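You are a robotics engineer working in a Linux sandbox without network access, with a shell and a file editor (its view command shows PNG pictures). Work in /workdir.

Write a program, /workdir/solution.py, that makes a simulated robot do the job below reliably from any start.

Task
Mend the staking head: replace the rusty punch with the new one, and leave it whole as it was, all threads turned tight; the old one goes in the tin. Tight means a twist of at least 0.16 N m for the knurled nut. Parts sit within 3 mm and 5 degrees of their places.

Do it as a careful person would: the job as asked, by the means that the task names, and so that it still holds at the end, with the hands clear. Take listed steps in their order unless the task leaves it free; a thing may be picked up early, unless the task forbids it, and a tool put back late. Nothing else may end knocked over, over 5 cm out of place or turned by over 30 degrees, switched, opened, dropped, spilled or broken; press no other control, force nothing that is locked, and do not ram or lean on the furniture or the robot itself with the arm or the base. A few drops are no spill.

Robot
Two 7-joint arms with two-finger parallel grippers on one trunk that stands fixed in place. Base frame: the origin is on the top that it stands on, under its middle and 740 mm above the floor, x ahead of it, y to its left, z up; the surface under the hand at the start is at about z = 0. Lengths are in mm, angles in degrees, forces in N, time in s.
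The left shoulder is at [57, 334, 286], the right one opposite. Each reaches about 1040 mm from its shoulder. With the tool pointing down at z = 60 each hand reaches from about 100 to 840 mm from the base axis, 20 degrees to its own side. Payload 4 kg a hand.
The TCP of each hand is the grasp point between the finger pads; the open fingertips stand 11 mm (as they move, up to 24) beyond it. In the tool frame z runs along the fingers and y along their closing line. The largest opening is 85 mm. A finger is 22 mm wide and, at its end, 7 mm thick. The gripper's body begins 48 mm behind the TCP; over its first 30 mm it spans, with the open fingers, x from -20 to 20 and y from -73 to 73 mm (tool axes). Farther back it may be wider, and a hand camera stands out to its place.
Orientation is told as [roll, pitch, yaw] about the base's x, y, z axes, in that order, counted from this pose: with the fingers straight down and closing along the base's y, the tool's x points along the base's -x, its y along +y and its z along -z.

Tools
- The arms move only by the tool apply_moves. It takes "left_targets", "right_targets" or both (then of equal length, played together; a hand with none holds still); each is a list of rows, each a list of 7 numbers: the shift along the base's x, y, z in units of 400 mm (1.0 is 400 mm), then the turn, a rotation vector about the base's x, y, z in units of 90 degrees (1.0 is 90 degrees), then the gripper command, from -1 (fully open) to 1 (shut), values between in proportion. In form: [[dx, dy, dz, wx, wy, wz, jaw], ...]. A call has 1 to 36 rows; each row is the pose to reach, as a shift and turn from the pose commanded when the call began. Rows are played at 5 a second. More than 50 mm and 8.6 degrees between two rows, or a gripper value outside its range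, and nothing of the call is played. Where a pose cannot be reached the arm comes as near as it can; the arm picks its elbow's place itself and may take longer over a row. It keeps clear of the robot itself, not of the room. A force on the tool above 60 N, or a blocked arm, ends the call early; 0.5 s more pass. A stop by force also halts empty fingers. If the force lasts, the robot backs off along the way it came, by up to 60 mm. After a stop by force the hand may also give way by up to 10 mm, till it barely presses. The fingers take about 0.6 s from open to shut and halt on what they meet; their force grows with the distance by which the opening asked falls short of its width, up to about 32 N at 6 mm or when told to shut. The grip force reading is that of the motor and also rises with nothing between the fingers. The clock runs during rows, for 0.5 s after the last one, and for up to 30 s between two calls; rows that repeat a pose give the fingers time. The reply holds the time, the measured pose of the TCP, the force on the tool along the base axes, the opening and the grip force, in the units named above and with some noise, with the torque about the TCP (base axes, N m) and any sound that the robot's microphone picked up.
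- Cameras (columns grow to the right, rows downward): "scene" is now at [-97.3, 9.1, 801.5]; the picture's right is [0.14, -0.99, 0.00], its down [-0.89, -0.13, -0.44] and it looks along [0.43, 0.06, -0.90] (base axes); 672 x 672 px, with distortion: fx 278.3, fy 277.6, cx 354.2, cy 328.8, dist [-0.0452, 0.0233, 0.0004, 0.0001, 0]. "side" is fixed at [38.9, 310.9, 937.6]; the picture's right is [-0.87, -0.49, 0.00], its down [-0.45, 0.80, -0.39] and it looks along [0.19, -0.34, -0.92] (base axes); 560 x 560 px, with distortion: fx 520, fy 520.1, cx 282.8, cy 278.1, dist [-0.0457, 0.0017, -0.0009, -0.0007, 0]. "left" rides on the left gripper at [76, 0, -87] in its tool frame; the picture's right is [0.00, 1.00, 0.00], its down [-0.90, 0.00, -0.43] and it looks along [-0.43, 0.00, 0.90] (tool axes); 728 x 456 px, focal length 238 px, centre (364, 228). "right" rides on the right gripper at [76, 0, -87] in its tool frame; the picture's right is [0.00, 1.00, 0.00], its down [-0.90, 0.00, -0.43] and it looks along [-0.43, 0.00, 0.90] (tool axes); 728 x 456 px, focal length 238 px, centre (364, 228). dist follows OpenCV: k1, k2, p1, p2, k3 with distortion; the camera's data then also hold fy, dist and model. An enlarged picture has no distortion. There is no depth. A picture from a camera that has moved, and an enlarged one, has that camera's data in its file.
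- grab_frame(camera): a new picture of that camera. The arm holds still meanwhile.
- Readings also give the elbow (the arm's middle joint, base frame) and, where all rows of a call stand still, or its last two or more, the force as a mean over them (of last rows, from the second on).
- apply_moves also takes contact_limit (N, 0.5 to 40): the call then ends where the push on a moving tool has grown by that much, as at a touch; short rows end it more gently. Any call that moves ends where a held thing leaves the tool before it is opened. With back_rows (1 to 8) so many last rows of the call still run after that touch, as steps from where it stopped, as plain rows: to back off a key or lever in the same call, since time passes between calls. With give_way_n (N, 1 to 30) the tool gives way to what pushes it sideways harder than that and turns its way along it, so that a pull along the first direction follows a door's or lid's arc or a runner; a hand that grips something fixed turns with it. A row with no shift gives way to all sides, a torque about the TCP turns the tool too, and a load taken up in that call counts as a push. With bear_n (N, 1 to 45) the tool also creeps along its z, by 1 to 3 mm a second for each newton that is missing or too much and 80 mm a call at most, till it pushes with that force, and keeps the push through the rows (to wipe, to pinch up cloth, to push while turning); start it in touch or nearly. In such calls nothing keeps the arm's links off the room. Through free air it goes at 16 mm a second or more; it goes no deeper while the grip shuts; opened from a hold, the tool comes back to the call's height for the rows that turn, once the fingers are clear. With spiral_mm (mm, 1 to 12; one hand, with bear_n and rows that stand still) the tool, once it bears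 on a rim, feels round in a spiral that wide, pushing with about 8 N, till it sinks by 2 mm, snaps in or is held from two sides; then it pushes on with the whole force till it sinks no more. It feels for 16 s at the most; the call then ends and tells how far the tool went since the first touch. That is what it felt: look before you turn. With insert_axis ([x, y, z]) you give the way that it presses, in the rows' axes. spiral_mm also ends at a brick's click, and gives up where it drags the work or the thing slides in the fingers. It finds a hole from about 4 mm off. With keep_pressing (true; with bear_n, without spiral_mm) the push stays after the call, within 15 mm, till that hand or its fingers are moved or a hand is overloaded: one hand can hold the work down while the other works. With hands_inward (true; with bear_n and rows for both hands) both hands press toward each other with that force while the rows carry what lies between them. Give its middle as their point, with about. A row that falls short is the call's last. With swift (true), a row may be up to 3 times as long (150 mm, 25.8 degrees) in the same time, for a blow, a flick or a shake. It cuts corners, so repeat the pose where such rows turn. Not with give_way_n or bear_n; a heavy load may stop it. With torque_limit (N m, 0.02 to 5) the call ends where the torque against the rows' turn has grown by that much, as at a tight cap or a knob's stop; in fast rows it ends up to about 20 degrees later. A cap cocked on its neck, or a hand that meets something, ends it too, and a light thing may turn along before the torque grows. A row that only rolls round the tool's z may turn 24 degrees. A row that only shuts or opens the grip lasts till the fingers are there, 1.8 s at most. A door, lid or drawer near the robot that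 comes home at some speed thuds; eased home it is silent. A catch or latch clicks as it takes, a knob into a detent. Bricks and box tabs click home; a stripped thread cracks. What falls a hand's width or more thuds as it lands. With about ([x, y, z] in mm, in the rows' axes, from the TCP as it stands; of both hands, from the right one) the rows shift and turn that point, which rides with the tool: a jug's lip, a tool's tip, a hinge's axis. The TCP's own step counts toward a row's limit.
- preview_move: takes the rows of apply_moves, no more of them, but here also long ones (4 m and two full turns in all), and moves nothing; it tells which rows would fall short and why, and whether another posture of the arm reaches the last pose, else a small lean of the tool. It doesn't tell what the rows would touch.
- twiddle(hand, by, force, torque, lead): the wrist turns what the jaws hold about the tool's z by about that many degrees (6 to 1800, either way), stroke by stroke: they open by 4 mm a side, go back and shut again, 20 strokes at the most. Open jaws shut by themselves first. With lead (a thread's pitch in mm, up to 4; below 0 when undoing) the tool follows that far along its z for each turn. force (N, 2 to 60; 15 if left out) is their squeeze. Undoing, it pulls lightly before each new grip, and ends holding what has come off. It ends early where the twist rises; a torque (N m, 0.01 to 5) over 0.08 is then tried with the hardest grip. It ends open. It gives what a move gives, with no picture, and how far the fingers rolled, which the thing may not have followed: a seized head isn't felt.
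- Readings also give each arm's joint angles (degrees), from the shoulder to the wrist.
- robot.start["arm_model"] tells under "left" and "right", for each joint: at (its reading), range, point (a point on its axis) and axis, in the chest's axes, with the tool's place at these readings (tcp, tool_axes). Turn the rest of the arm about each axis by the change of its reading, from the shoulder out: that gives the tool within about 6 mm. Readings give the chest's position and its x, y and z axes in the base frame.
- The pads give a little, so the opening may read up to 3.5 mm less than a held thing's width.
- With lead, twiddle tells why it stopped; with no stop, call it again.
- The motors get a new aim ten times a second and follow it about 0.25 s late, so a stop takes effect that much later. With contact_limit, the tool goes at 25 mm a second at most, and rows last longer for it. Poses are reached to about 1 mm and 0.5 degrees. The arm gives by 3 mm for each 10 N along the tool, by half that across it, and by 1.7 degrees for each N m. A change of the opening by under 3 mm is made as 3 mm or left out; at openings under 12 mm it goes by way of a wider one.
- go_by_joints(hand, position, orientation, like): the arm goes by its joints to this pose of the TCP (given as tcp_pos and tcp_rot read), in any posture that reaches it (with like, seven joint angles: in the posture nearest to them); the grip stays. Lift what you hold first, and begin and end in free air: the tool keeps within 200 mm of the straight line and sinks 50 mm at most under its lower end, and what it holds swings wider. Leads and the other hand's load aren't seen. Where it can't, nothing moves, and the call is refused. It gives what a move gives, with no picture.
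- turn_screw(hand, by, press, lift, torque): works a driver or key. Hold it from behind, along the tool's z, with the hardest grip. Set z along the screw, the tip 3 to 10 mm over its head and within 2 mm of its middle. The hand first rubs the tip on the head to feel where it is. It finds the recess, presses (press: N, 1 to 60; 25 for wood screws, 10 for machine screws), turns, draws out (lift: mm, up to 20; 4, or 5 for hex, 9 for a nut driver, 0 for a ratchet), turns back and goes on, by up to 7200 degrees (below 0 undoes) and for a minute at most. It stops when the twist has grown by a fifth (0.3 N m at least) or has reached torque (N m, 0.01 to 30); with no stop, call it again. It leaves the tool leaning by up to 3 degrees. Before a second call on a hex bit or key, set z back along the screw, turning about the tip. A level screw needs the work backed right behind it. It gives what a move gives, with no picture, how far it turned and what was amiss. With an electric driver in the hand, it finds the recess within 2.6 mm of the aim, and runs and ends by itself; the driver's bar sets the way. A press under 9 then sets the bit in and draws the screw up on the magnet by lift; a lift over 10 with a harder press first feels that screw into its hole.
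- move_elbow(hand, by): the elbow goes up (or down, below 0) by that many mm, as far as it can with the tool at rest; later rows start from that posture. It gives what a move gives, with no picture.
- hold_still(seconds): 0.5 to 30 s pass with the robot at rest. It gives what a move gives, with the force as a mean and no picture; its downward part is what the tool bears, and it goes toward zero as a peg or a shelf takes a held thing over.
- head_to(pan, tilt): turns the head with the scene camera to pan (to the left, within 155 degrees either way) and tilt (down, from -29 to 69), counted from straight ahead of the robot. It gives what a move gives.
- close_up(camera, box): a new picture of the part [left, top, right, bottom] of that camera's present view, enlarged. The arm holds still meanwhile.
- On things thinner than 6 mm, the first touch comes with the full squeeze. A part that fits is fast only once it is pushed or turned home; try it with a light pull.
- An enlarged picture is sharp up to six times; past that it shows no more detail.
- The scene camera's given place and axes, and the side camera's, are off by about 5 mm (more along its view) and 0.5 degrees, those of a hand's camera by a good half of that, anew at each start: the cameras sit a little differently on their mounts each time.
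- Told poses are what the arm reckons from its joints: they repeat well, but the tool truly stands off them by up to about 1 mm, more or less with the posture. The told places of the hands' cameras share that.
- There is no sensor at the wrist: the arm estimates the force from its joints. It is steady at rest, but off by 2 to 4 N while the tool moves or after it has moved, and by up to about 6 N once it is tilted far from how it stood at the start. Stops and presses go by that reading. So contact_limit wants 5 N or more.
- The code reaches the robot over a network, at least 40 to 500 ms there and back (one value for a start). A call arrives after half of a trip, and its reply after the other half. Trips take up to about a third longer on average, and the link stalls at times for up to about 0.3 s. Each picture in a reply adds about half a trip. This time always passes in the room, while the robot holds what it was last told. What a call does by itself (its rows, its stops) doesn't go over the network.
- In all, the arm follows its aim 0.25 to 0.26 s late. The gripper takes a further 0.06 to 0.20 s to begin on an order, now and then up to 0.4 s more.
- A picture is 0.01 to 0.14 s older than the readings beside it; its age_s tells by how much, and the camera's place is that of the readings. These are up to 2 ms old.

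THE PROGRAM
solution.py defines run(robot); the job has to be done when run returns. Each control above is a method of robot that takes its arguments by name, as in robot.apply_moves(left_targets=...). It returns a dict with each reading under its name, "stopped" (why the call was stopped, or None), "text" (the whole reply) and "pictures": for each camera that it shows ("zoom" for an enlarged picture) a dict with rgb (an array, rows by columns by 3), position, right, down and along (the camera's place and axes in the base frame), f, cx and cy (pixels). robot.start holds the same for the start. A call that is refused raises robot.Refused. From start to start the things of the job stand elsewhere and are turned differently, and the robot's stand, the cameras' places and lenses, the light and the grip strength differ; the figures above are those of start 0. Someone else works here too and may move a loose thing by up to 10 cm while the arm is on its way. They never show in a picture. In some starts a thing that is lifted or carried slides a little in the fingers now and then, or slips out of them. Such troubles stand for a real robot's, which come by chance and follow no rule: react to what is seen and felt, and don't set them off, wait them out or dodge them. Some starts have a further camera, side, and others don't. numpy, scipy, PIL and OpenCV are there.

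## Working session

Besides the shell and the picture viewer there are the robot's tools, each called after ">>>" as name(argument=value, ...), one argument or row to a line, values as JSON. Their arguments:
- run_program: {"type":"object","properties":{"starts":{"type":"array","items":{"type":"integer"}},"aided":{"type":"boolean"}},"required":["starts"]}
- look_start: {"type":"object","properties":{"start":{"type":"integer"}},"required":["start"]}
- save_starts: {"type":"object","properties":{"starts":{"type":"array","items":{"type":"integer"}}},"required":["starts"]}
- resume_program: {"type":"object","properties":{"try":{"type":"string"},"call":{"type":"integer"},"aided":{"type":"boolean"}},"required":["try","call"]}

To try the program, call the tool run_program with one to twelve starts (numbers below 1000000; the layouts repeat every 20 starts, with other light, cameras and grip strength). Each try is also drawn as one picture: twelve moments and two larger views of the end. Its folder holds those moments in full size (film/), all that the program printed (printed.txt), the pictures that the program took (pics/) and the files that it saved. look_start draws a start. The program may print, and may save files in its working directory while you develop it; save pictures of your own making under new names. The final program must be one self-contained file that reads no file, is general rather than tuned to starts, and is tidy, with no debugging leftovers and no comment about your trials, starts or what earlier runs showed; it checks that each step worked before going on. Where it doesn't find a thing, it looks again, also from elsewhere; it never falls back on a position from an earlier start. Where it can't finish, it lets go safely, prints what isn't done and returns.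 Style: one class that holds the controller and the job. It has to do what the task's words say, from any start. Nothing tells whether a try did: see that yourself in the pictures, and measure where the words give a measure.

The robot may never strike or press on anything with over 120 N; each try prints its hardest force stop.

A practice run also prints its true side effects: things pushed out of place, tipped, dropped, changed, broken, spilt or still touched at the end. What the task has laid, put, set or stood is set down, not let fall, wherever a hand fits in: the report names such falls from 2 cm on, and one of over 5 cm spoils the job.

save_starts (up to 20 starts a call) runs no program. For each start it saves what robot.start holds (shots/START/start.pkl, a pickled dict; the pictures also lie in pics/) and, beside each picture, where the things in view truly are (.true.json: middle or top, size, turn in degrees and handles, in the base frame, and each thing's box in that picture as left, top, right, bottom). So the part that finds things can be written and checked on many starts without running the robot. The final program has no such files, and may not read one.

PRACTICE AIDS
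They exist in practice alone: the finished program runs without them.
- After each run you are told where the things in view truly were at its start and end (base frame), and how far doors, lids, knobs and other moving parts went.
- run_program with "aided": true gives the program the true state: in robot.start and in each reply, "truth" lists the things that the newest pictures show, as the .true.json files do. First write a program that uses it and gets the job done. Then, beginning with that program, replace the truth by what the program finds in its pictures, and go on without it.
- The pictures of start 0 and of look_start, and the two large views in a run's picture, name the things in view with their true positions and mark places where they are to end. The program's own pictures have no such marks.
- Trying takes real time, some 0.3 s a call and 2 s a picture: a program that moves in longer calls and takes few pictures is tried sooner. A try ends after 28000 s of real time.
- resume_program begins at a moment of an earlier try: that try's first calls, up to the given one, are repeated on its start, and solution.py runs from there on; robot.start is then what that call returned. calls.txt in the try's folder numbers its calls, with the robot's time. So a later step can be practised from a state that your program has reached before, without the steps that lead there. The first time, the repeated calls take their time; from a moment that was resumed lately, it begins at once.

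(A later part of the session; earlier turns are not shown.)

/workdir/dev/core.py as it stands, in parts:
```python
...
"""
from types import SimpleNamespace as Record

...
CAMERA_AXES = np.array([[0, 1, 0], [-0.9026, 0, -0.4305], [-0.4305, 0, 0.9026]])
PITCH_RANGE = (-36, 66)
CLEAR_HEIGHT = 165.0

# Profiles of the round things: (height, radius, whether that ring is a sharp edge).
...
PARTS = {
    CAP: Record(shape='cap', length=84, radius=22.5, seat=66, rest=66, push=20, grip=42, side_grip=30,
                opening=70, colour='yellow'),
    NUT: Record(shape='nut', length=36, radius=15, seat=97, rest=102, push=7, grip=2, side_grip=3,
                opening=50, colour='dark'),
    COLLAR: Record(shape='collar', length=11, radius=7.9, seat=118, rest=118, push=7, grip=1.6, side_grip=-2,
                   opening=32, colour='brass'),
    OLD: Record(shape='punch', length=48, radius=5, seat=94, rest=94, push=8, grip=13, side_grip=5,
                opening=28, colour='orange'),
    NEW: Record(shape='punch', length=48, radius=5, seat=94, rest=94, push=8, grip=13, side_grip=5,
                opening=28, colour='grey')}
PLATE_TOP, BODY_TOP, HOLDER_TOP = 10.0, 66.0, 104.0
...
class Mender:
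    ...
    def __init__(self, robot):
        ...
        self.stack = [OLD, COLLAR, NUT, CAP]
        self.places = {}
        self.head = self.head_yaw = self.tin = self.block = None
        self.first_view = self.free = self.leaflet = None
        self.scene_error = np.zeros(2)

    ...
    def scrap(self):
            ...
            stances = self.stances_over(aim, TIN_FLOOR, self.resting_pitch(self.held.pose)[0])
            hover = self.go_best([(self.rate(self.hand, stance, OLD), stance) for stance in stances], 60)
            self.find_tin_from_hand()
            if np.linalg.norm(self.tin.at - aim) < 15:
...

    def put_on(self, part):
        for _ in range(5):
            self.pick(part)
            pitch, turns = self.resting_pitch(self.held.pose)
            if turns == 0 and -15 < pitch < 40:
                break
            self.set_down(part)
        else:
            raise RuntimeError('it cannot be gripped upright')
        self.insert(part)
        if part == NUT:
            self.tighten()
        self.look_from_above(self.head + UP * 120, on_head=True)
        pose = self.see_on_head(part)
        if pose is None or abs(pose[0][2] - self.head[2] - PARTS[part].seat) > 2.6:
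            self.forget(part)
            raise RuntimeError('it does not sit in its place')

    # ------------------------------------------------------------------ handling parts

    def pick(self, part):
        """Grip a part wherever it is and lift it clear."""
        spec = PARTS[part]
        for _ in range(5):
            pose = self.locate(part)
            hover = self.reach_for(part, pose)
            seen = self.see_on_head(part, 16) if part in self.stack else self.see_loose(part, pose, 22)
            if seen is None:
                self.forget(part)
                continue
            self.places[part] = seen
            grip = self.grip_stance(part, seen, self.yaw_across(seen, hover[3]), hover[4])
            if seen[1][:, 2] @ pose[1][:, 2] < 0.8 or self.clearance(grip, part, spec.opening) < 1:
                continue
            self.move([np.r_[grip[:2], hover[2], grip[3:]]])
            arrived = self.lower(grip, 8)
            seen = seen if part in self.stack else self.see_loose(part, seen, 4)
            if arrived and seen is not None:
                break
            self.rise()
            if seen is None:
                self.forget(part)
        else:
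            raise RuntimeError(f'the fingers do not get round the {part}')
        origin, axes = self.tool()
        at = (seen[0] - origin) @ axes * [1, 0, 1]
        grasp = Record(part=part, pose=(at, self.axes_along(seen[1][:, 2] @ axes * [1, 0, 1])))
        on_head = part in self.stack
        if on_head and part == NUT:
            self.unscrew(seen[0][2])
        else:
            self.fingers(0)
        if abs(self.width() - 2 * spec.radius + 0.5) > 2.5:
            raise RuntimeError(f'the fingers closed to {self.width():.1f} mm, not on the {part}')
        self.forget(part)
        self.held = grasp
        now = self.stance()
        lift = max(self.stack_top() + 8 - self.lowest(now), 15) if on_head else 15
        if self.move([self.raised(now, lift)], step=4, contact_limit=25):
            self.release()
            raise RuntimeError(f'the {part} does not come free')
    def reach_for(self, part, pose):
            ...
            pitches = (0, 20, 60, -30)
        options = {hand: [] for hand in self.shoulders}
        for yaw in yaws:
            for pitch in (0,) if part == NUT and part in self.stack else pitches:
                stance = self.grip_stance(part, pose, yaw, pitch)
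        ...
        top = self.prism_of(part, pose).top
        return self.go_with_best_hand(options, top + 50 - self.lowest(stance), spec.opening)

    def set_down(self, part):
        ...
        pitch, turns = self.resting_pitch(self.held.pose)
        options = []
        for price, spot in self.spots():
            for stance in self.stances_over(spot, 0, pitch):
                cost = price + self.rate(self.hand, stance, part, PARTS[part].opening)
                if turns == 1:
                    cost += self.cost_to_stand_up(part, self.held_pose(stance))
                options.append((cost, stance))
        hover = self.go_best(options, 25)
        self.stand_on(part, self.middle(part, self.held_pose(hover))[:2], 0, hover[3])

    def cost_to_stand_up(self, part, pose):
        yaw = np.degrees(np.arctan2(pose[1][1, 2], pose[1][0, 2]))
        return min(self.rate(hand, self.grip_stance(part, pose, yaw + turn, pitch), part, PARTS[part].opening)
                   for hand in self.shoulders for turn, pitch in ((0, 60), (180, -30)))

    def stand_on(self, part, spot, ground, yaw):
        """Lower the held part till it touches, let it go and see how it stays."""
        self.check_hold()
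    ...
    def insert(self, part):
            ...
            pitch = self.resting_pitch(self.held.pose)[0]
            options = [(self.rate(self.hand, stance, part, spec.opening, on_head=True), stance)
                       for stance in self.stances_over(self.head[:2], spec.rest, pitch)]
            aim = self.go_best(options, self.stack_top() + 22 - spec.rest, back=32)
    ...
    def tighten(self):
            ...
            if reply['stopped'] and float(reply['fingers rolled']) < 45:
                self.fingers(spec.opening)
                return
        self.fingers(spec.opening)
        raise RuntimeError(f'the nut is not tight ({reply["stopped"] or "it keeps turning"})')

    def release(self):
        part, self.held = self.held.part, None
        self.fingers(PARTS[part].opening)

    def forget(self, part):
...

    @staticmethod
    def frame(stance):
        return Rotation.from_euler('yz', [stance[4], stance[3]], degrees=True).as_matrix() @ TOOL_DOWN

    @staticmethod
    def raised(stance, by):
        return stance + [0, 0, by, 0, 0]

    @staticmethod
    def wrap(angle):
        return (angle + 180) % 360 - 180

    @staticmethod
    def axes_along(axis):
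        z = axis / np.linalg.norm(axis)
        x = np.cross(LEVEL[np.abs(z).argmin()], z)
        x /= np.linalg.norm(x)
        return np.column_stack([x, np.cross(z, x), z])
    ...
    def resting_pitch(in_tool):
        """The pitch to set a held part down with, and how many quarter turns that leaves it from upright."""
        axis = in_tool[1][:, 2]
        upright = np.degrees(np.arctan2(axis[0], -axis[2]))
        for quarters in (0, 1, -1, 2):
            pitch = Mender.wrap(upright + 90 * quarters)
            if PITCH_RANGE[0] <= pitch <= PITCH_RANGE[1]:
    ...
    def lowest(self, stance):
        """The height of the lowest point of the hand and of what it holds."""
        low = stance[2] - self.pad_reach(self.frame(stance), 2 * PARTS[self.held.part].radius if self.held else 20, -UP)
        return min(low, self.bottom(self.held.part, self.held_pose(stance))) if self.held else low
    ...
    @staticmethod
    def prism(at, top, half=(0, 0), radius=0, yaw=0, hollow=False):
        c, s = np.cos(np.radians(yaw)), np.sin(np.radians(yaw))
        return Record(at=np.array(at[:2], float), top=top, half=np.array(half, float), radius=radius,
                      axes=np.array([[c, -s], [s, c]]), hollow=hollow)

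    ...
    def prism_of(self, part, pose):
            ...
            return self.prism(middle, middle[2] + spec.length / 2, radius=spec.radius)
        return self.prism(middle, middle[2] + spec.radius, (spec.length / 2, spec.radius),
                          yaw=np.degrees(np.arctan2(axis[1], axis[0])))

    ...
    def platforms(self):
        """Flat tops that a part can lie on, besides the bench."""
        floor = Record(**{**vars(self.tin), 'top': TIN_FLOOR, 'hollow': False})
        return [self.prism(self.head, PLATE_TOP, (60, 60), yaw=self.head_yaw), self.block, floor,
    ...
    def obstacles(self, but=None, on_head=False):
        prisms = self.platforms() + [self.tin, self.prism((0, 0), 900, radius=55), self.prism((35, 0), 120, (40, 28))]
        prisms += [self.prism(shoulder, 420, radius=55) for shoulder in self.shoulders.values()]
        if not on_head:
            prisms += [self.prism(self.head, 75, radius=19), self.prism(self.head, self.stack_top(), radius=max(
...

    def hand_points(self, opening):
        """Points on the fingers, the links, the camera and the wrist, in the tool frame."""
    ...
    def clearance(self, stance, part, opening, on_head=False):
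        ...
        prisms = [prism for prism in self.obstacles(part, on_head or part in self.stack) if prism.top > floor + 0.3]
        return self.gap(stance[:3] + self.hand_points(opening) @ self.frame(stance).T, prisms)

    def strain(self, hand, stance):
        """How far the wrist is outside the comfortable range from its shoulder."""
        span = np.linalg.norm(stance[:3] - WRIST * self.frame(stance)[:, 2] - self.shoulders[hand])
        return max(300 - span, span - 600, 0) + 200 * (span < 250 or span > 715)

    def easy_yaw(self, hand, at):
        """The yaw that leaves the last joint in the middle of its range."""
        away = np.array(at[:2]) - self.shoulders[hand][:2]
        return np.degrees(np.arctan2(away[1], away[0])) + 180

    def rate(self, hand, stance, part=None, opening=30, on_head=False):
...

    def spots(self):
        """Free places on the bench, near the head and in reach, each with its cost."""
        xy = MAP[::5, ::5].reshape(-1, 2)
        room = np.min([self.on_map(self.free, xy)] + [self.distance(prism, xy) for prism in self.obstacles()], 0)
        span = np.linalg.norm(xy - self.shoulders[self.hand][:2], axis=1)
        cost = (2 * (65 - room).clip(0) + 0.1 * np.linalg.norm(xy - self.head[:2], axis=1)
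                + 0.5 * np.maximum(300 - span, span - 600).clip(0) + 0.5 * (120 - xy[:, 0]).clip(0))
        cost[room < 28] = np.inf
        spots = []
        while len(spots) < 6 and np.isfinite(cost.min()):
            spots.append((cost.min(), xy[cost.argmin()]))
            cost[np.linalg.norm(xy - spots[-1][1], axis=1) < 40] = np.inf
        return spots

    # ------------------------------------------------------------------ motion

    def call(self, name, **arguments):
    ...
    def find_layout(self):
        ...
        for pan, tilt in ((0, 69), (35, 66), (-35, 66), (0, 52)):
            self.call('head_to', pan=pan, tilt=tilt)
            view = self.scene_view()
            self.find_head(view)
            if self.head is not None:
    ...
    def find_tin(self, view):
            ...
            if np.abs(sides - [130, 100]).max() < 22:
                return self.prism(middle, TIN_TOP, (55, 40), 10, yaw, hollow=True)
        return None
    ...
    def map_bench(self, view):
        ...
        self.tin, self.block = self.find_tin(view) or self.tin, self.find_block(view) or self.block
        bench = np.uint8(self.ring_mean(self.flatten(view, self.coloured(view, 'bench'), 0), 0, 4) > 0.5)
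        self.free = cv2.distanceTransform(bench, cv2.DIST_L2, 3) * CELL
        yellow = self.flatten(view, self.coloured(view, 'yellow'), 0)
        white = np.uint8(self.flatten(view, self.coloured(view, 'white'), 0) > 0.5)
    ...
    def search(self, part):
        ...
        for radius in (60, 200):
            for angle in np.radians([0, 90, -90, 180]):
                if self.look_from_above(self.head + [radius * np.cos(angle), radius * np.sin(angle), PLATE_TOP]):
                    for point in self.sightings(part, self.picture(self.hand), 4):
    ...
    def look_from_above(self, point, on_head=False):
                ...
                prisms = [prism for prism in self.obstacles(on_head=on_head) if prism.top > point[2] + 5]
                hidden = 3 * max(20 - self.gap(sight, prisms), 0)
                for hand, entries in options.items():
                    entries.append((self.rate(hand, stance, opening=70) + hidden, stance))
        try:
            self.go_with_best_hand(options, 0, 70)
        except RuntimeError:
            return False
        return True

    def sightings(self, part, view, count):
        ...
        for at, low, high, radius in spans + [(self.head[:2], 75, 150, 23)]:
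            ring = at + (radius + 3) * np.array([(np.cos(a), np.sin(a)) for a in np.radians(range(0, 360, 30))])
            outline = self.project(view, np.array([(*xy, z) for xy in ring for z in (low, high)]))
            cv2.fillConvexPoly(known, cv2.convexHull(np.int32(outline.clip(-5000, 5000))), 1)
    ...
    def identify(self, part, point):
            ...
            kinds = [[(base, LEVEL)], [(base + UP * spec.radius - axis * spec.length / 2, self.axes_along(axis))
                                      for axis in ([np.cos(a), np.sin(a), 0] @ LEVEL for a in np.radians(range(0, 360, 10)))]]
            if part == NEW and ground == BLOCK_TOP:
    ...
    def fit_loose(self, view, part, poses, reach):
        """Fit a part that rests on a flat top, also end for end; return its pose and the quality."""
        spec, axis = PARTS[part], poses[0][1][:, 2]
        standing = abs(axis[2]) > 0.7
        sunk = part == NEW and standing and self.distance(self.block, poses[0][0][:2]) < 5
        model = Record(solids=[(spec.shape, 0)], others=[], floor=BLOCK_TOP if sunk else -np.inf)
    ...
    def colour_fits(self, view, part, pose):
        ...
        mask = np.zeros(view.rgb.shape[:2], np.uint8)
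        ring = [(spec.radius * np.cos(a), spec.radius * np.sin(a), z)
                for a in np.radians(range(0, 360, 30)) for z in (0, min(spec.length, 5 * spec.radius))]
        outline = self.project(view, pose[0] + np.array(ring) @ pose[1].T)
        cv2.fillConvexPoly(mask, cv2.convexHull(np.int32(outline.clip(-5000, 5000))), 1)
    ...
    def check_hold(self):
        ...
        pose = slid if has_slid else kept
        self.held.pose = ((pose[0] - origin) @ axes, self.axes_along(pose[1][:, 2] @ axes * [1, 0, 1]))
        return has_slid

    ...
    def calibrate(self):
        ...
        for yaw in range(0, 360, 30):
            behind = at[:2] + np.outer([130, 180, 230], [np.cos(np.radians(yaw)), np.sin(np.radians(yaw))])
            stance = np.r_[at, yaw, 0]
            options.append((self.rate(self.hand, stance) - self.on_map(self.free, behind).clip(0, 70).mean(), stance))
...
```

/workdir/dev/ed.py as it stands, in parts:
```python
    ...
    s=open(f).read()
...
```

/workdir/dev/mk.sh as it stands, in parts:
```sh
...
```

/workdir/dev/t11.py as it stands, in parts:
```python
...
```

```bash
cd /workdir/dev && cp core.py core_020.py && cat > /tmp/e.py <<'E'
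import sys; sys.path.insert(0,'/workdir/dev')
from ed import *
rep([
("""    CAP: Record(shape='cap', length=84, radius=22.5, seat=66, rest=66, push=20, grip=42, side_grip=30,
                opening=70, colour='yellow'),
    NUT: Record(shape='nut', length=36, radius=15, seat=97, rest=102, push=7, grip=2, side_grip=3,
                opening=50, colour='dark'),
    COLLAR: Record(shape='collar', length=11, radius=7.9, seat=118, rest=118, push=7, grip=1.6, side_grip=-2,
                   opening=32, colour='brass'),
    OLD: Record(shape='punch', length=48, radius=5, seat=94, rest=94, push=8, grip=13, side_grip=5,
                opening=28, colour='orange'),
    NEW: Record(shape='punch', length=48, radius=5, seat=94, rest=94, push=8, grip=13, side_grip=5,
                opening=28, colour='grey')}""",
"""    CAP: Record(shape='cap', length=84, radius=22.5, seat=66, rest=66, push=20, grip=42, side_grip=30, colour='yellow'),
    NUT: Record(shape='nut', length=36, radius=15, seat=97, rest=102, push=7, grip=2, side_grip=3, colour='dark'),
    COLLAR: Record(shape='collar', length=11, radius=7.9, seat=118, rest=118, push=7, grip=1.6, side_grip=-2,
                   colour='brass'),
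    OLD: Record(shape='punch', length=48, radius=5, seat=94, rest=94, push=8, grip=13, side_grip=5, colour='orange'),
    NEW: Record(shape='punch', length=48, radius=5, seat=94, rest=94, push=8, grip=13, side_grip=5, colour='grey')}"""),
("""PITCH_RANGE = (-36, 66)
""","""PITCH_RANGE = (-36, 66)
ROOMY, SNUG = 19.0, 8.0
"""),
("""        self.places = {}
""","""        self.places = {}
        self.misses = []
        self.pan = 0
"""),
("""            hover = self.go_best([(self.rate(self.hand, stance, OLD), stance) for stance in stances], 60)
""","""            hover = self.go_best([(self.rate(stance, OLD), stance, 0) for stance in stances], 60)
"""),
("""        self.held = grasp
""","""        self.held = grasp
"""),
("""                cost = price + self.rate(self.hand, stance, part, PARTS[part].opening)
""","""                cost = price + self.rate(stance, part)
"""),
("""                options.append((cost, stance))
        hover = self.go_best(options, 25)""","""                options.append((cost, stance, 0))
        hover = self.go_best(options, 25)"""),
("""            options = [(self.rate(self.hand, stance, part, spec.opening, on_head=True), stance)
""","""            options = [(self.rate(stance, part, on_head=True), stance, 0)
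"""),
("""                self.fingers(spec.opening)
                return
        self.fingers(spec.opening)
""","""                self.fingers(2 * spec.radius + ROOMY)
                return
        self.fingers(2 * spec.radius + ROOMY)
"""),
("""        part, self.held = self.held.part, None
        self.fingers(PARTS[part].opening)
""","""        width, self.held = self.held.width, None
        self.fingers(width + ROOMY)
"""),
("""        axis = in_tool[1][:, 2]
        upright""","""        axis = in_tool[1][:, 2]
        if abs(axis[1]) > 0.7:
            return 0, 1
        upright"""),
("""2 * PARTS[self.held.part].radius if self.held else 20, -UP)""","""self.held.width if self.held else 20, -UP)"""),
("""radius=0, yaw=0, hollow=False):""","""radius=0, yaw=0):"""),
("""        return Record(at=np.array(at[:2], float), top=top, half=np.array(half, float), radius=radius,
                      axes=np.array([[c, -s], [s, c]]), hollow=hollow)""",
"""        return Record(at=np.array(at[:2], float), top=top, half=np.array(half, float), radius=radius,
                      axes=np.array([[c, -s], [s, c]]))"""),
("""'top': TIN_FLOOR, 'hollow': False})""","""'top': TIN_FLOOR})"""),
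("""(55, 40), 10, yaw, hollow=True)""","""(55, 40), 10, yaw)"""),
("""        prisms = self.platforms() + [self.tin, self.prism((0, 0), 900, radius=55), self.prism((35, 0), 120, (40, 28))]
        prisms += [self.prism(shoulder, 420, radius=55) for shoulder in self.shoulders.values()]
""","""        ahead = self.heading(self.pan)
        mast = [self.prism((0, 0), 115, radius=50), self.prism(35 * ahead, 115, (40, 28), yaw=self.pan),
                self.prism(-65 * ahead, 900, radius=55)]
        prisms = self.platforms() + mast + [self.tin]
        prisms += [self.prism(shoulder, 420, radius=55) for shoulder in self.shoulders.values()]
"""),
("""        return self.prism(middle, middle[2] + spec.radius, (spec.length / 2, spec.radius),
                          yaw=np.degrees(np.arctan2(axis[1], axis[0])))""",
"""        return self.prism(middle, middle[2] + spec.radius, (spec.length / 2, spec.radius), yaw=self.bearing(axis))"""),
("""        away = np.array(at[:2]) - self.shoulders[hand][:2]
        return np.degrees(np.arctan2(away[1], away[0])) + 180
""","""        return self.bearing(self.shoulders[hand][:2] - at[:2])
"""),
("""            self.call('head_to', pan=pan, tilt=tilt)
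""","""            self.call('head_to', pan=pan, tilt=tilt)
            self.pan = pan
"""),
("""        bench = np.uint8(self.ring_mean(self.flatten(view, self.coloured(view, 'bench'), 0), 0, 4) > 0.5)
        self.free = cv2.distanceTransform(bench, cv2.DIST_L2, 3) * CELL
""","""        flat = self.flatten(view, view.rgb, 0)
        bench = self.flatten(view, self.coloured(view, 'bench'), 0) * (1 - self.unlike(flat, cv2.medianBlur(flat, 15)))
        self.free = cv2.distanceTransform(np.uint8(self.ring_mean(bench, 0, 4) > 0.65), cv2.DIST_L2, 3) * CELL
"""),
("""                hidden = 3 * max(20 - self.gap(sight, prisms), 0)
                for hand, entries in options.items():
                    entries.append((self.rate(hand, stance, opening=70) + hidden, stance))
        try:
            self.go_with_best_hand(options, 0, 70)
        except RuntimeError:
            return False
        return True
""","""                hidden = 3 * max(20 - self.gap(sight, prisms, point), 0)
                options.append((self.crowding(stance, None, 70) + hidden, stance, 70))
        return self.go_with_best_hand(options, 0) is not None
"""),
("""        options = {hand: [] for hand in self.shoulders}
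        for yaw in range(0, 360, 30):
            for pitch in (0, 25):""","""        options = []
        for yaw in range(0, 360, 30):
            for pitch in (0, 25, -25):"""),
("""        self.held.pose = ((pose[0] - origin) @ axes, self.axes_along(pose[1][:, 2] @ axes * [1, 0, 1]))
""","""        self.held = self.grasp(part, pose, view.tool)
"""),
("""            behind = at[:2] + np.outer([130, 180, 230], [np.cos(np.radians(yaw)), np.sin(np.radians(yaw))])
""","""            behind = at[:2] + np.outer([130, 180, 230], self.heading(yaw)[:2])
"""),
("""            options.append((self.rate(self.hand, stance) - self.on_map(self.free, behind).clip(0, 70).mean(), stance))
""","""            options.append((self.rate(stance) - self.on_map(self.free, behind).clip(0, 70).mean(), stance, WIDE_OPEN))
"""),
("""                                      for axis in ([np.cos(a), np.sin(a), 0] @ LEVEL for a in np.radians(range(0, 360, 10)))]]""",
"""                                      for axis in map(self.heading, range(0, 360, 10))]]"""),
("""            for angle in np.radians([0, 90, -90, 180]):
                if self.look_from_above(self.head + [radius * np.cos(angle), radius * np.sin(angle), PLATE_TOP]):""",
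"""            for yaw in (0, 90, -90, 180):
                if self.look_from_above(self.head + radius * self.heading(yaw) + UP * PLATE_TOP):"""),
("""            ring = at + (radius + 3) * np.array([(np.cos(a), np.sin(a)) for a in np.radians(range(0, 360, 30))])
""","""            ring = [at + (radius + 3) * self.heading(yaw)[:2] for yaw in range(0, 360, 30)]
"""),
("""        ring = [(spec.radius * np.cos(a), spec.radius * np.sin(a), z)
                for a in np.radians(range(0, 360, 30)) for z in (0, min(spec.length, 5 * spec.radius))]
""","""        ring = [spec.radius * self.heading(yaw) + UP * z
                for yaw in range(0, 360, 30) for z in (0, min(spec.length, 5 * spec.radius))]
"""),
])
method('pick','''
    def pick(self, part):
        """Grip a part wherever it is and lift it clear."""
        for _ in range(6):
            seen = self.close_in(part)
            if seen is not None:
                break
        else:
            raise RuntimeError(f'the fingers do not get round the {part}')
        grasp, on_head = self.grasp(part, seen, self.tool()), part in self.stack
        if on_head and part == NUT:
            self.unscrew(seen[0][2])
        else:
            self.fingers(0)
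        if abs(self.width() - grasp.width + 0.7) > 2.8:
            self.misses.append(self.stance())
            raise RuntimeError(f'the fingers closed to {self.width():.1f} mm, not on the {part}')
        self.forget(part)
        self.held = grasp
        now = self.stance()
        lift = max(self.stack_top() + 8 - self.lowest(now), 15) if on_head else 15
        if self.move([self.raised(now, lift)], step=4, contact_limit=25):
            self.release()
            raise RuntimeError(f'the {part} does not come free')

    def close_in(self, part):
        """Bring open fingers round a part; return its pose, or None if that has to be tried again."""
        pose = self.locate(part)
        lift = self.prism_of(part, pose).top - self.bottom(part, pose) + 48 - PARTS[part].grip * self.stands(pose)
        hover = self.go_with_best_hand(self.grips(part, pose), lift, self.tin.at if part == OLD else self.head)
        if hover is None:
            self.make_room(part, pose)
            return None
        seen = self.see_on_head(part, 16) if part in self.stack else self.see_loose(part, pose, 22)
        if seen is None:
            self.forget(part)
            return None
        self.places[part] = seen
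        planned = self.raised(hover, -lift)
        turn = 0 if self.stands(pose) else self.wrap(self.bearing(seen[1][:, 2]) - self.bearing(pose[1][:, 2]))
        offset = Rotation.from_euler('z', turn, degrees=True).apply(planned[:3] - self.middle(part, pose))
        grip = np.r_[self.middle(part, seen) + offset, planned[3] + turn, planned[4]]
        before, after = (self.clearance(stance, part, self.openings[self.hand]) for stance in (planned, grip))
        if seen[1][:, 2] @ pose[1][:, 2] < 0.8 or (part not in self.stack and after < min(before, 3) - 2):
            return None
        self.move([np.r_[grip[:2], hover[2], grip[3:]]])
        arrived = self.lower(grip, 8)
        seen = seen if part in self.stack else self.see_loose(part, seen, 4)
        if arrived and seen is not None:
            return seen
        self.rise()
        if seen is None:
            self.forget(part)
        else:
            self.misses.append(grip)
        return None

    def make_room(self, part, pose):
        """Take a bigger part away from beside one that no grip reaches."""
        here = self.middle(part, pose)[:2]
        gaps = {other: self.distance(self.prism_of(other, place), here) for other, place in self.places.items()
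                if place is not None and other not in self.stack and PARTS[other].radius > PARTS[part].radius}
        if min(gaps.values(), default=np.inf) > 90:
            raise RuntimeError(f'neither hand gets to the {part}')
        self.take_off(min(gaps, key=gaps.get))
''')
method('reach_for','''
    def grips(self, part, pose):
        """The ways to take a part, across or by its ends, straight or leaning, as (cost, stance, opening)."""
        yaws, pitches = range(0, 360, 15), (0, 20, 32, -20, -33)
        if part in self.stack:
            pitches = (0,) if part == NUT else (0, 20, 32)
        elif not self.stands(pose):
            yaws = self.bearing(pose[1][:, 2]) + np.arange(0, 360, 180 if part == CAP else 90)
            pitches = (0, 20, 40, 60, -15, -30)
        elif pose[1][2, 2] < 0:
            pitches = (0, 20, 60, -30)
        grips = []
        for yaw in yaws:
            for pitch in pitches:
                stance = self.grip_stance(part, pose, yaw, pitch)
                grasp = self.grasp(part, pose, (stance[:3], self.frame(stance)))
                resting, turns = self.resting_pitch(grasp.pose)
                regrips = 0 if part == OLD else turns + 0.3 * (not self.fits_in(grasp))
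                missed = sum(np.linalg.norm(miss[:3] - stance[:3]) < 20 and abs(self.wrap(2 * (miss[3] - yaw))) < 70
                             for miss in self.misses)
                raises = turns == 0 and not self.stands(pose)
                ways = []
                for aside in (0,) if raises or part in self.stack else (0, 6, -6):
                    shifted = stance + [*aside * self.heading(yaw), 0, 0]
                    for slack in (ROOMY, SNUG):
                        cost = self.crowding(shifted, part, grasp.width + slack) + 5 * abs(aside) + 3 * (ROOMY - slack)
                        ways.append((cost + 200 * regrips + 250 * missed, shifted, grasp.width + slack))
                grips.append(min(ways, key=lambda way: way[0]))
        return grips
''')
method('cost_to_stand_up','''
    def cost_to_stand_up(self, part, pose):
        stances = [self.grip_stance(part, pose, self.bearing(pose[1][:, 2]) + turn, pitch)
                   for turn, pitch in ((0, 60), (180, -30))]
        return min(self.crowding(stance, part, 2 * PARTS[part].radius + ROOMY) + self.effort(hand, stance)
                   for hand in self.shoulders for stance in stances)
''')
method('put_on','''
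    def put_on(self, part):
        for _ in range(5):
            self.pick(part)
            if self.fits_in(self.held):
                break
            self.set_down(part)
        else:
            raise RuntimeError('it cannot be gripped upright')
        self.insert(part)
        if part == NUT:
            self.tighten()
        self.look_from_above(self.head + UP * 120, on_head=True)
        pose = self.see_on_head(part)
        if pose is None or abs(pose[0][2] - self.head[2] - PARTS[part].seat) > 2.6:
            self.forget(part)
            raise RuntimeError('it does not sit in its place')
''')
method('wrap','''
    @staticmethod
    def wrap(angle):
        return (angle + 180) % 360 - 180

    @staticmethod
    def heading(yaw):
        return np.array([np.cos(np.radians(yaw)), np.sin(np.radians(yaw)), 0])

    @staticmethod
    def bearing(direction):
        return np.degrees(np.arctan2(direction[1], direction[0]))

    @staticmethod
    def stands(pose):
        return abs(pose[1][2, 2]) > 0.7
''')
method('grip_stance','''
    def grasp(self, part, pose, tool):
        """How a part sits in a tool once the jaws have centred and squared it."""
        spec, axis = PARTS[part], pose[1][:, 2] @ tool[1]
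        by_ends = abs(axis[1]) > 0.7
        axes = self.axes_along(axis * ([0, 1, 0] if by_ends else [1, 0, 1]))
        middle = (self.middle(part, pose) - tool[0]) @ tool[1] * [1, 0, 1]
        return Record(part=part, pose=(middle - axes[:, 2] * spec.length / 2, axes),
                      width=spec.length if by_ends else 2 * spec.radius)

    def fits_in(self, grasp):
        """Whether a part can go on the head as it is held."""
        pitch, turns = self.resting_pitch(grasp.pose)
        return turns == 0 and -15 < pitch < 40

    def grip_stance(self, part, pose, yaw, pitch):
        spec, axis, middle = PARTS[part], pose[1][:, 2], self.middle(part, pose)
        axes = self.frame([0, 0, 0, yaw, pitch])
        by_ends = abs(axis @ axes[:, 1]) > 0.7
        width = spec.length if by_ends else 2 * spec.radius
        if self.stands(pose) or by_ends:
            corner = np.clip(-pitch / 30, -1, 1) * (PAD.half - PAD.corner)
            at = middle - axes @ [corner, 0, self.tip(width) - PAD.corner]
        else:
            at = pose[0] + axis * (spec.side_grip + self.pad_reach(axes, width, -axis))
        low = spec.grip - spec.length / 2 if self.stands(pose) else max(1.5 - spec.radius, -12)
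        return np.r_[at[:2], middle[2] + low + self.pad_reach(axes, width, -UP), yaw, pitch]
''')
method('yaw_across','')
method('hand_points','''
    @staticmethod
    @lru_cache
    def hand_points(opening):
        """Points on the fingers, the links, the camera and the wrist, in the tool frame."""
        z, y = Mender.tip(opening), opening / 2
        boxes = (((-11, y, z - 36), (11, y + 7, z - 1)), ((-7, y + 13, z - 36), (7, y + 13, z - 7)),
                 ((-15, y, z - 36), (15, y + 24, z - 36)), ((-20, 5, z - 50), (20, 58 + 0.2 * opening, z - 50)),
                 ((-20, 5, -80), (20, 58 + 0.2 * opening, -80)), ((60, 6, -120), (100, 18, -76)),
                 ((40, 6, -115), (80, 46, -115)))
        points = [np.stack(np.meshgrid(*[np.linspace(a, b, int(np.ceil((b - a) / 11)) + 1) for a, b in zip(*box)]),
                           -1).reshape(-1, 3) for box in boxes]
        points += [[43 * Mender.heading(yaw) - UP * back for yaw in range(0, 181, 20) for back in range(75, 350, 25)]]
        points = np.vstack(points)
        return np.vstack([points, points * [1, -1, 1]])
''')
method('gap','''
    def gap(self, points, prisms, at):
        """The least distance of points from the prisms and the leaflet; the tin is hollow for work at a place in it."""
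        gaps = [np.maximum(self.on_map(self.leaflet, points[:, :2]) - 4, points[:, 2] - 275).min()]
        for prism in prisms:
            flat = self.distance(prism, points[:, :2])
            if prism is self.tin and self.distance(prism, at[:2]) < 0:
                flat = np.abs(flat - 9) - 12
            gaps.append(np.maximum(flat, points[:, 2] - prism.top).min())
        return min(gaps)
''')
rep([("""@ self.frame(stance).T, prisms)
""","""@ self.frame(stance).T, prisms, stance)
"""),("from types import","from functools import lru_cache\nfrom types import")])
method('rate','''
    def crowding(self, stance, part, opening, on_head=False):
        """The cost of a stance by how near the hand comes to other things."""
        gap = self.clearance(stance, part, opening, on_head)
        return 2 * max(30 - gap, 0) + 10 * max(6 - gap, 0) + 80 * max(1 - gap, 0) if gap > -3 else np.inf

    def effort(self, hand, stance):
        """The cost of a stance by how far it leans, twists and strains an arm."""
        twist = abs(self.wrap(stance[3] - self.easy_yaw(hand, stance)))
        return max(0.7 * stance[4], -1.6 * stance[4]) + 0.1 * twist + max(twist - 130, 0) + 0.6 * self.strain(hand, stance)

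    def rate(self, stance, part=None, on_head=False):
        """The whole cost of a stance for the working hand, with room to let go."""
        opening = self.held.width + ROOMY if self.held else WIDE_OPEN
        return self.crowding(stance, part, opening, on_head) + self.effort(self.hand, stance)
''')
method('strain','''
    def strain(self, hand, stance):
        """How far the wrist is outside the comfortable range from its shoulder and from the mast."""
        wrist = stance[:3] - WRIST * self.frame(stance)[:, 2]
        span = np.linalg.norm(wrist - self.shoulders[hand])
        return max(300 - span, span - 600, 0) + 200 * (span < 250 or span > 715) + max(120 - np.hypot(*wrist[:2]), 0)
''')
method('spots','''
    def spots(self):
        """Free places on the bench, near the head and in reach, each with its cost."""
        xy = MAP[::5, ::5].reshape(-1, 2)
        room = np.min([self.on_map(self.free, xy)] + [self.distance(prism, xy) for prism in self.obstacles()], 0)
        span = np.linalg.norm(xy - self.shoulders[self.hand][:2], axis=1)
        cost = (2 * (65 - room).clip(0) + 0.3 * (100 - room).clip(0) + 0.1 * np.linalg.norm(xy - self.head[:2], axis=1)
                + 0.5 * np.maximum(300 - span, span - 600).clip(0) + 0.5 * (120 - xy[:, 0]).clip(0)
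                + 0.4 * (210 - np.linalg.norm(xy, axis=1)).clip(0))
        cost[room < 28] = np.inf
        spots = []
        while len(spots) < 8 and np.isfinite(cost.min()):
            spots.append((cost.min(), xy[cost.argmin()]))
            cost[np.linalg.norm(xy - spots[-1][1], axis=1) < 40] = np.inf
        return spots
''')
method('go_best','''
    def go_best(self, options, lift, back=0, required=True):
        """Go over the cheapest (cost, stance, opening) that the arm reaches; return where the hand hovers."""
        for cost, stance, opening in sorted(options, key=lambda option: option[0])[:40]:
            if not np.isfinite(cost):
                break
            hover = stance + [*back * self.heading(stance[3]) + UP * lift, 0, 0]
            goals = self.route(hover, [self.raised(stance, lift), stance])
            if goals:
                self.move(goals[:-1])
                self.openings[self.hand] = opening
                self.move(goals[-1:], step=25)
                return hover
        if required:
            raise RuntimeError('no clear way leads there')
        return None
''')
method('go_with_best_hand','''
    def go_with_best_hand(self, options, lift, onward=None):
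        """The same with the hand that has it easier there and at the place to go on to; None if neither gets there."""
        priced = {}
        for hand in self.shoulders:
            extra = 25 * (hand != self.hand) + (0 if onward is None else self.strain(hand, np.r_[onward[:2], 60, 0, 0]) / 2)
            priced[hand] = [(cost + extra + self.effort(hand, stance), stance, opening)
                            for cost, stance, opening in options if np.isfinite(cost)]
        for hand in sorted(filter(priced.get, priced), key=lambda name: min(option[0] for option in priced[name])):
            self.use(hand)
            hover = self.go_best(priced[hand], lift, required=False)
            if hover is not None:
                return hover
        return None
''')
E
python3 /tmp/e.py && python3 -m pyflakes core.py; grep -n "abs(axis\[2\]) > 0.7\|\.opening\b\|arctan2(axis\|hollow" core.py; sed -i 's/m.map_bench(v)/m.pan=0; m.misses=[]; m.map_bench(v)/' t11.py; python3 t11.py 020_start3 020_start5 020_start6 020_start8 020_start9 020_start10 020_start12 020_start13 020_start14 020_start15 020_start16 020_start18
```

```text
441:        upright = np.degrees(np.arctan2(axis[0], -axis[2]))
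490:        standing = abs(axis[2]) > 0.7
530:        if abs(axis[2]) > 0.7:
571:        """The least distance of points from the prisms and the leaflet; the tin is hollow for work at a place in it."""
1075:        standing = abs(axis[2]) > 0.7
python3.13: No module named pyflakes
```

View /tmp/m.png

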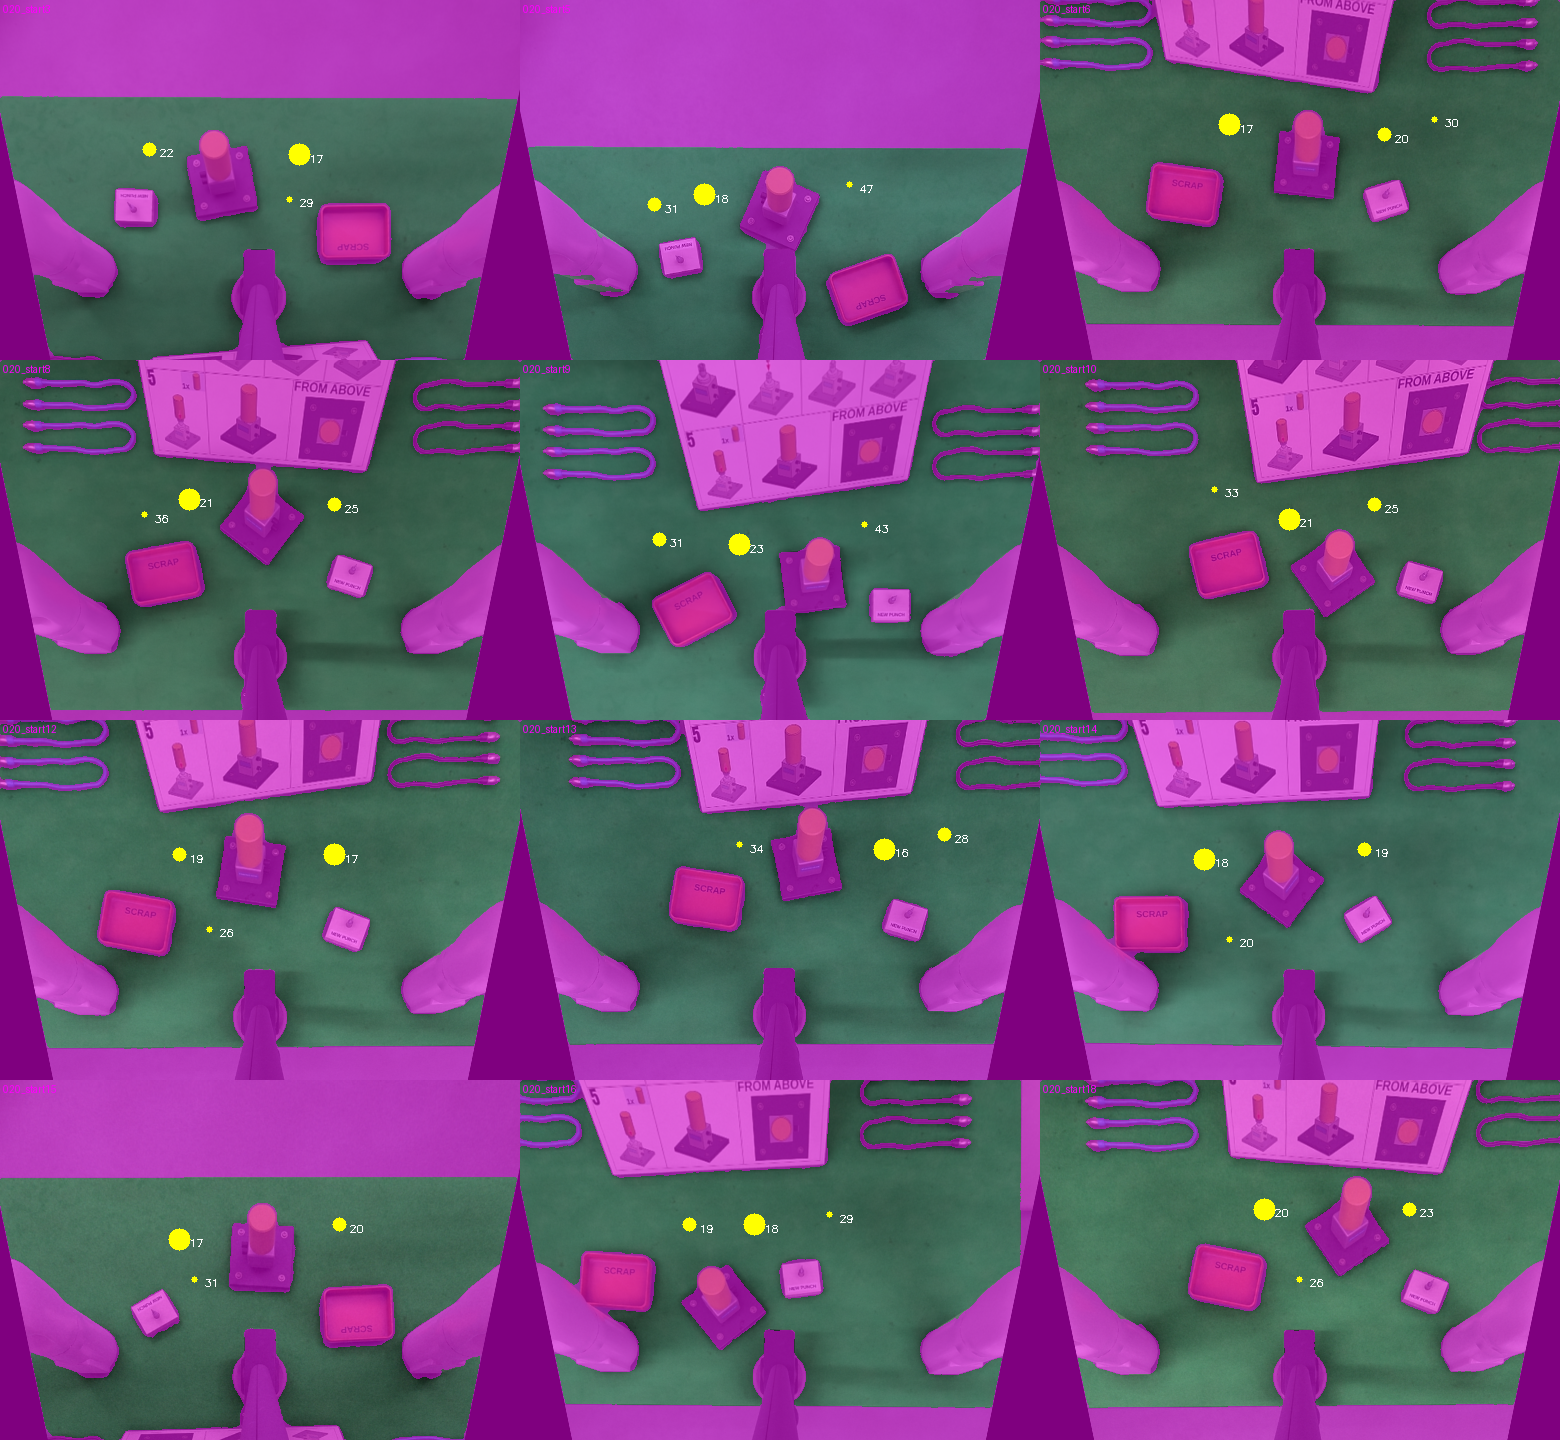

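```bash
cd /workdir/dev && cat > /tmp/e.py <<'E'
import sys; sys.path.insert(0,'/workdir/dev')
from ed import *
rep([("""        spec, axis = PARTS[part], pose[1][:, 2]
        standing = abs(axis[2]) > 0.7
        axes = self.axes_along(axis * ([0, 0, 1] if standing else [1, 1, 0]))""","""        spec, standing = PARTS[part], self.stands(pose)
        axes = self.axes_along(pose[1][:, 2] * ([0, 0, 1] if standing else [1, 1, 0]))"""),
("""        if abs(axis[2]) > 0.7:
            return self.prism(middle""","""        if self.stands(pose):
            return self.prism(middle"""),
("""        spec, axis = PARTS[part], poses[0][1][:, 2]
        standing = abs(axis[2]) > 0.7
""","""        spec, standing = PARTS[part], self.stands(poses[0])
""")])
E
python3 /tmp/e.py; sed -i 's/return m$/m.pan=getattr(m,"pan",0); m.misses=getattr(m,"misses",[]); return m/' st.py
cat > t12.py <<'E'
from st import *
import time
rng=np.random.default_rng(0); ims=[]
for r in sys.argv[1:]:
    m=state(states(r)[3]); v=m.first_view; im=show(m.flatten(v,v.rgb,0).copy()); bad=0; n=0; t=time.time()
    for p,pl in m.places.items():
        if pl is not None and p not in m.stack: cv2.circle(im,px(pl[0]),int(PARTS[p].radius/2),(255,255,0),-1)
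    m.stack=[]
    while n<150:
        part=[OLD,OLD,COLLAR,NUT,CAP][rng.integers(5)]; S=PARTS[part]
        xy=m.head[:2]+rng.uniform(-220,220,2)*[0.8,1.3]; ax=m.heading(rng.uniform(0,360)) if rng.random()<0.8 else UP
        gr=max([0]+[q.top for q in m.platforms() if m.distance(q,xy)<0])
        if gr>20: continue
        pose=m.settled(part,(np.r_[xy,0],m.axes_along(ax)),gr); pr=m.prism_of(part,pose)
        pts=np.array([pr.at+pr.axes@(np.array([a,b])*(pr.half+pr.radius*0.8)) for a in (-1,0,1) for b in (-1,0,1)])
        g=m.gap(np.c_[pts,np.full(9,gr+S.radius)],[q for q in m.obstacles(part) if q.top>gr+.3],np.r_[xy,0])
        if g<0 or g>12: continue
        n+=1
        G=m.grips(part,pose); best=min(c+min(m.effort(h,s) for h in m.shoulders) for c,s,o in G)
        col=(0,255,0) if best<200 else (255,255,255) if best<500 else (255,160,0) if np.isfinite(best) else (255,0,0)
        bad+=not np.isfinite(best)
        a,b=pose[0],pose[0]+pose[1][:,2]*S.length
        cv2.line(im,px(a),px(b),col,max(1,int(S.radius/4)))
    print(r,bad,n,(time.time()-t)/n); ims.append(im[60:,60:-60])
mont(ims,2,1.8)
E
python3 t12.py 020_start3 020_start8 020_start9 020_start16
```

```text
020_start3 8 150 0.3022581164042155
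020_start8 12 150 0.33362366994222004
020_start9 18 150 0.25451289812723793
020_start16 6 150 0.2818500010172526
```

View /tmp/m.png

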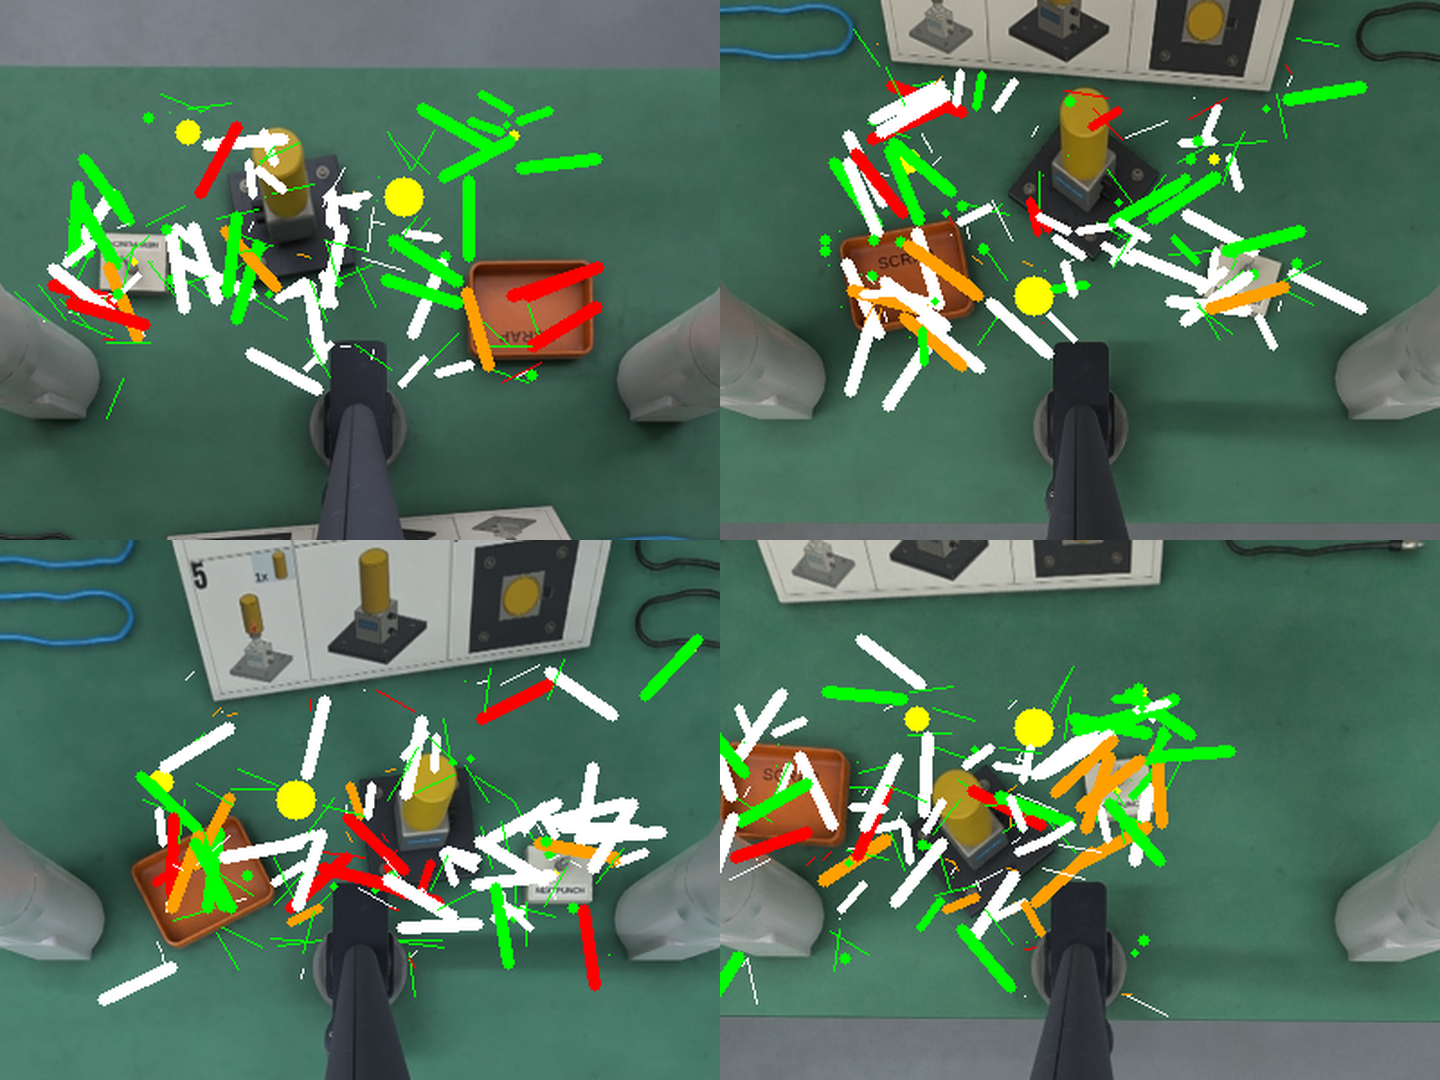

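```bash
cd /workdir/dev && cat > /tmp/e.py <<'E'
import sys; sys.path.insert(0,'/workdir/dev')
from ed import *
method('grips','''
    def grips(self, part, pose):
        """The ways to take a part, across or by its ends, straight or leaning, as (cost, stance, opening)."""
        yaws, pitches = range(0, 360, 15), (0, 20, 32, -20, -33)
        if part in self.stack:
            pitches = (0,) if part == NUT else (0, 20, 32)
        elif not self.stands(pose):
            yaws = self.bearing(pose[1][:, 2]) + np.arange(0, 360, 180 if part == CAP else 90)
            pitches = (0, 20, 40, 60, -15, -30)
        elif pose[1][2, 2] < 0:
            pitches = (0, 20, 60, -30)
        return [self.fit_grip(part, pose, self.grip_stance(part, pose, yaw, pitch)) for yaw, pitch in product(yaws, pitches)]

    def fit_grip(self, part, pose, stance):
        """Price a grip; where it is tight, narrow the jaws or take the part nearer to the edge of the pads."""
        grasp = self.grasp(part, pose, (stance[:3], self.frame(stance)))
        turns = self.resting_pitch(grasp.pose)[1]
        regrips = 0 if part == OLD else turns + 0.3 * (not self.fits_in(grasp))
        missed = sum(np.linalg.norm(miss[:3] - stance[:3]) < 20 and abs(self.wrap(2 * (miss[3] - stance[3]))) < 70
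                     for miss in self.misses)
        loose = part not in self.stack
        asides = (0, 6, -6) if loose and (turns or self.stands(pose)) else (0,)
        ups = (0, 8.5) if loose and part in (CAP, NUT) else (0,)
        best = (np.inf, stance, WIDE_OPEN)
        for aside, up, slack in product(asides, ups, (ROOMY, SNUG)):
            cost = 200 * regrips + 250 * missed + 6 * abs(aside) + 5 * up + 3 * (ROOMY - slack)
            if cost < best[0]:
                shifted = stance + [*aside * self.heading(stance[3]) + UP * up, 0, 0]
                option = (cost + self.crowding(shifted, part, grasp.width + slack), shifted, grasp.width + slack)
                best = min(best, option, key=lambda entry: entry[0])
        return best
''')
rep([("from types import","from itertools import product\nfrom types import")])
E
python3 /tmp/e.py; python3 t12.py 020_start3 020_start8 020_start9 020_start16
python3 - <<'E'
s=open('/workdir/dev/harness.py').read()
s=s.replace("""self.robot = robot; self.readings = robot.start
""","""self.robot = robot; self.readings = robot.start
            self.pan = getattr(self, 'pan', 0); self.misses = getattr(self, 'misses', []); self.parked = set()
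""")
s=s.replace("""        self.log('=====', title)
""","""        if self.skip and self.skip not in title: return True
        self.skip = None
        self.log('=====', title)
""")
s=s.replace("self.views = []; self.k = 0","self.views = []; self.k = 0; self.skip = FROM")
s=s.replace("RESUME = None\n","RESUME = FROM = None\n")
s=s.replace("""    def drop(self):""","""    def go_best(self, options, lift, back=0, required=True):
        h = super().go_best(options, lift, back, required)
        if h is not None:
            c = [o for o in options if np.allclose(o[1][3:], h[3:])]; self.log('  went cost %.0f (best %.0f) opening %.0f' % (min(o[0] for o in c), min(o[0] for o in options), self.openings[self.hand]))
        return h
    def make_room(self, part, pose):
        print('make room', part, self.n); self.log('MAKE ROOM', part); super().make_room(part, pose)
    def drop(self):""")
open('/workdir/dev/harness.py','w').write(s)
E
tail -3 ../runs/020_start6/calls.txt | cut -c1-150; tail -3 ../runs/020_start8/calls.txt | cut -c1-150
echo "RESUME='020_start6/state_188.pkl'; FROM='fit the brass'" > r.py; sh mk.sh r.py
```

```text
020_start3 4 150 0.3168809509277344
020_start8 10 150 0.39193225065867104
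020_start9 14 150 0.334470272064209
020_start16 5 150 0.35437161127726235
186 383.1 s close_up
187 384.4 s close_up
188 385.7 s close_up
122 264.4 s close_up
123 265.1 s close_up
124 265.9 s close_up
```

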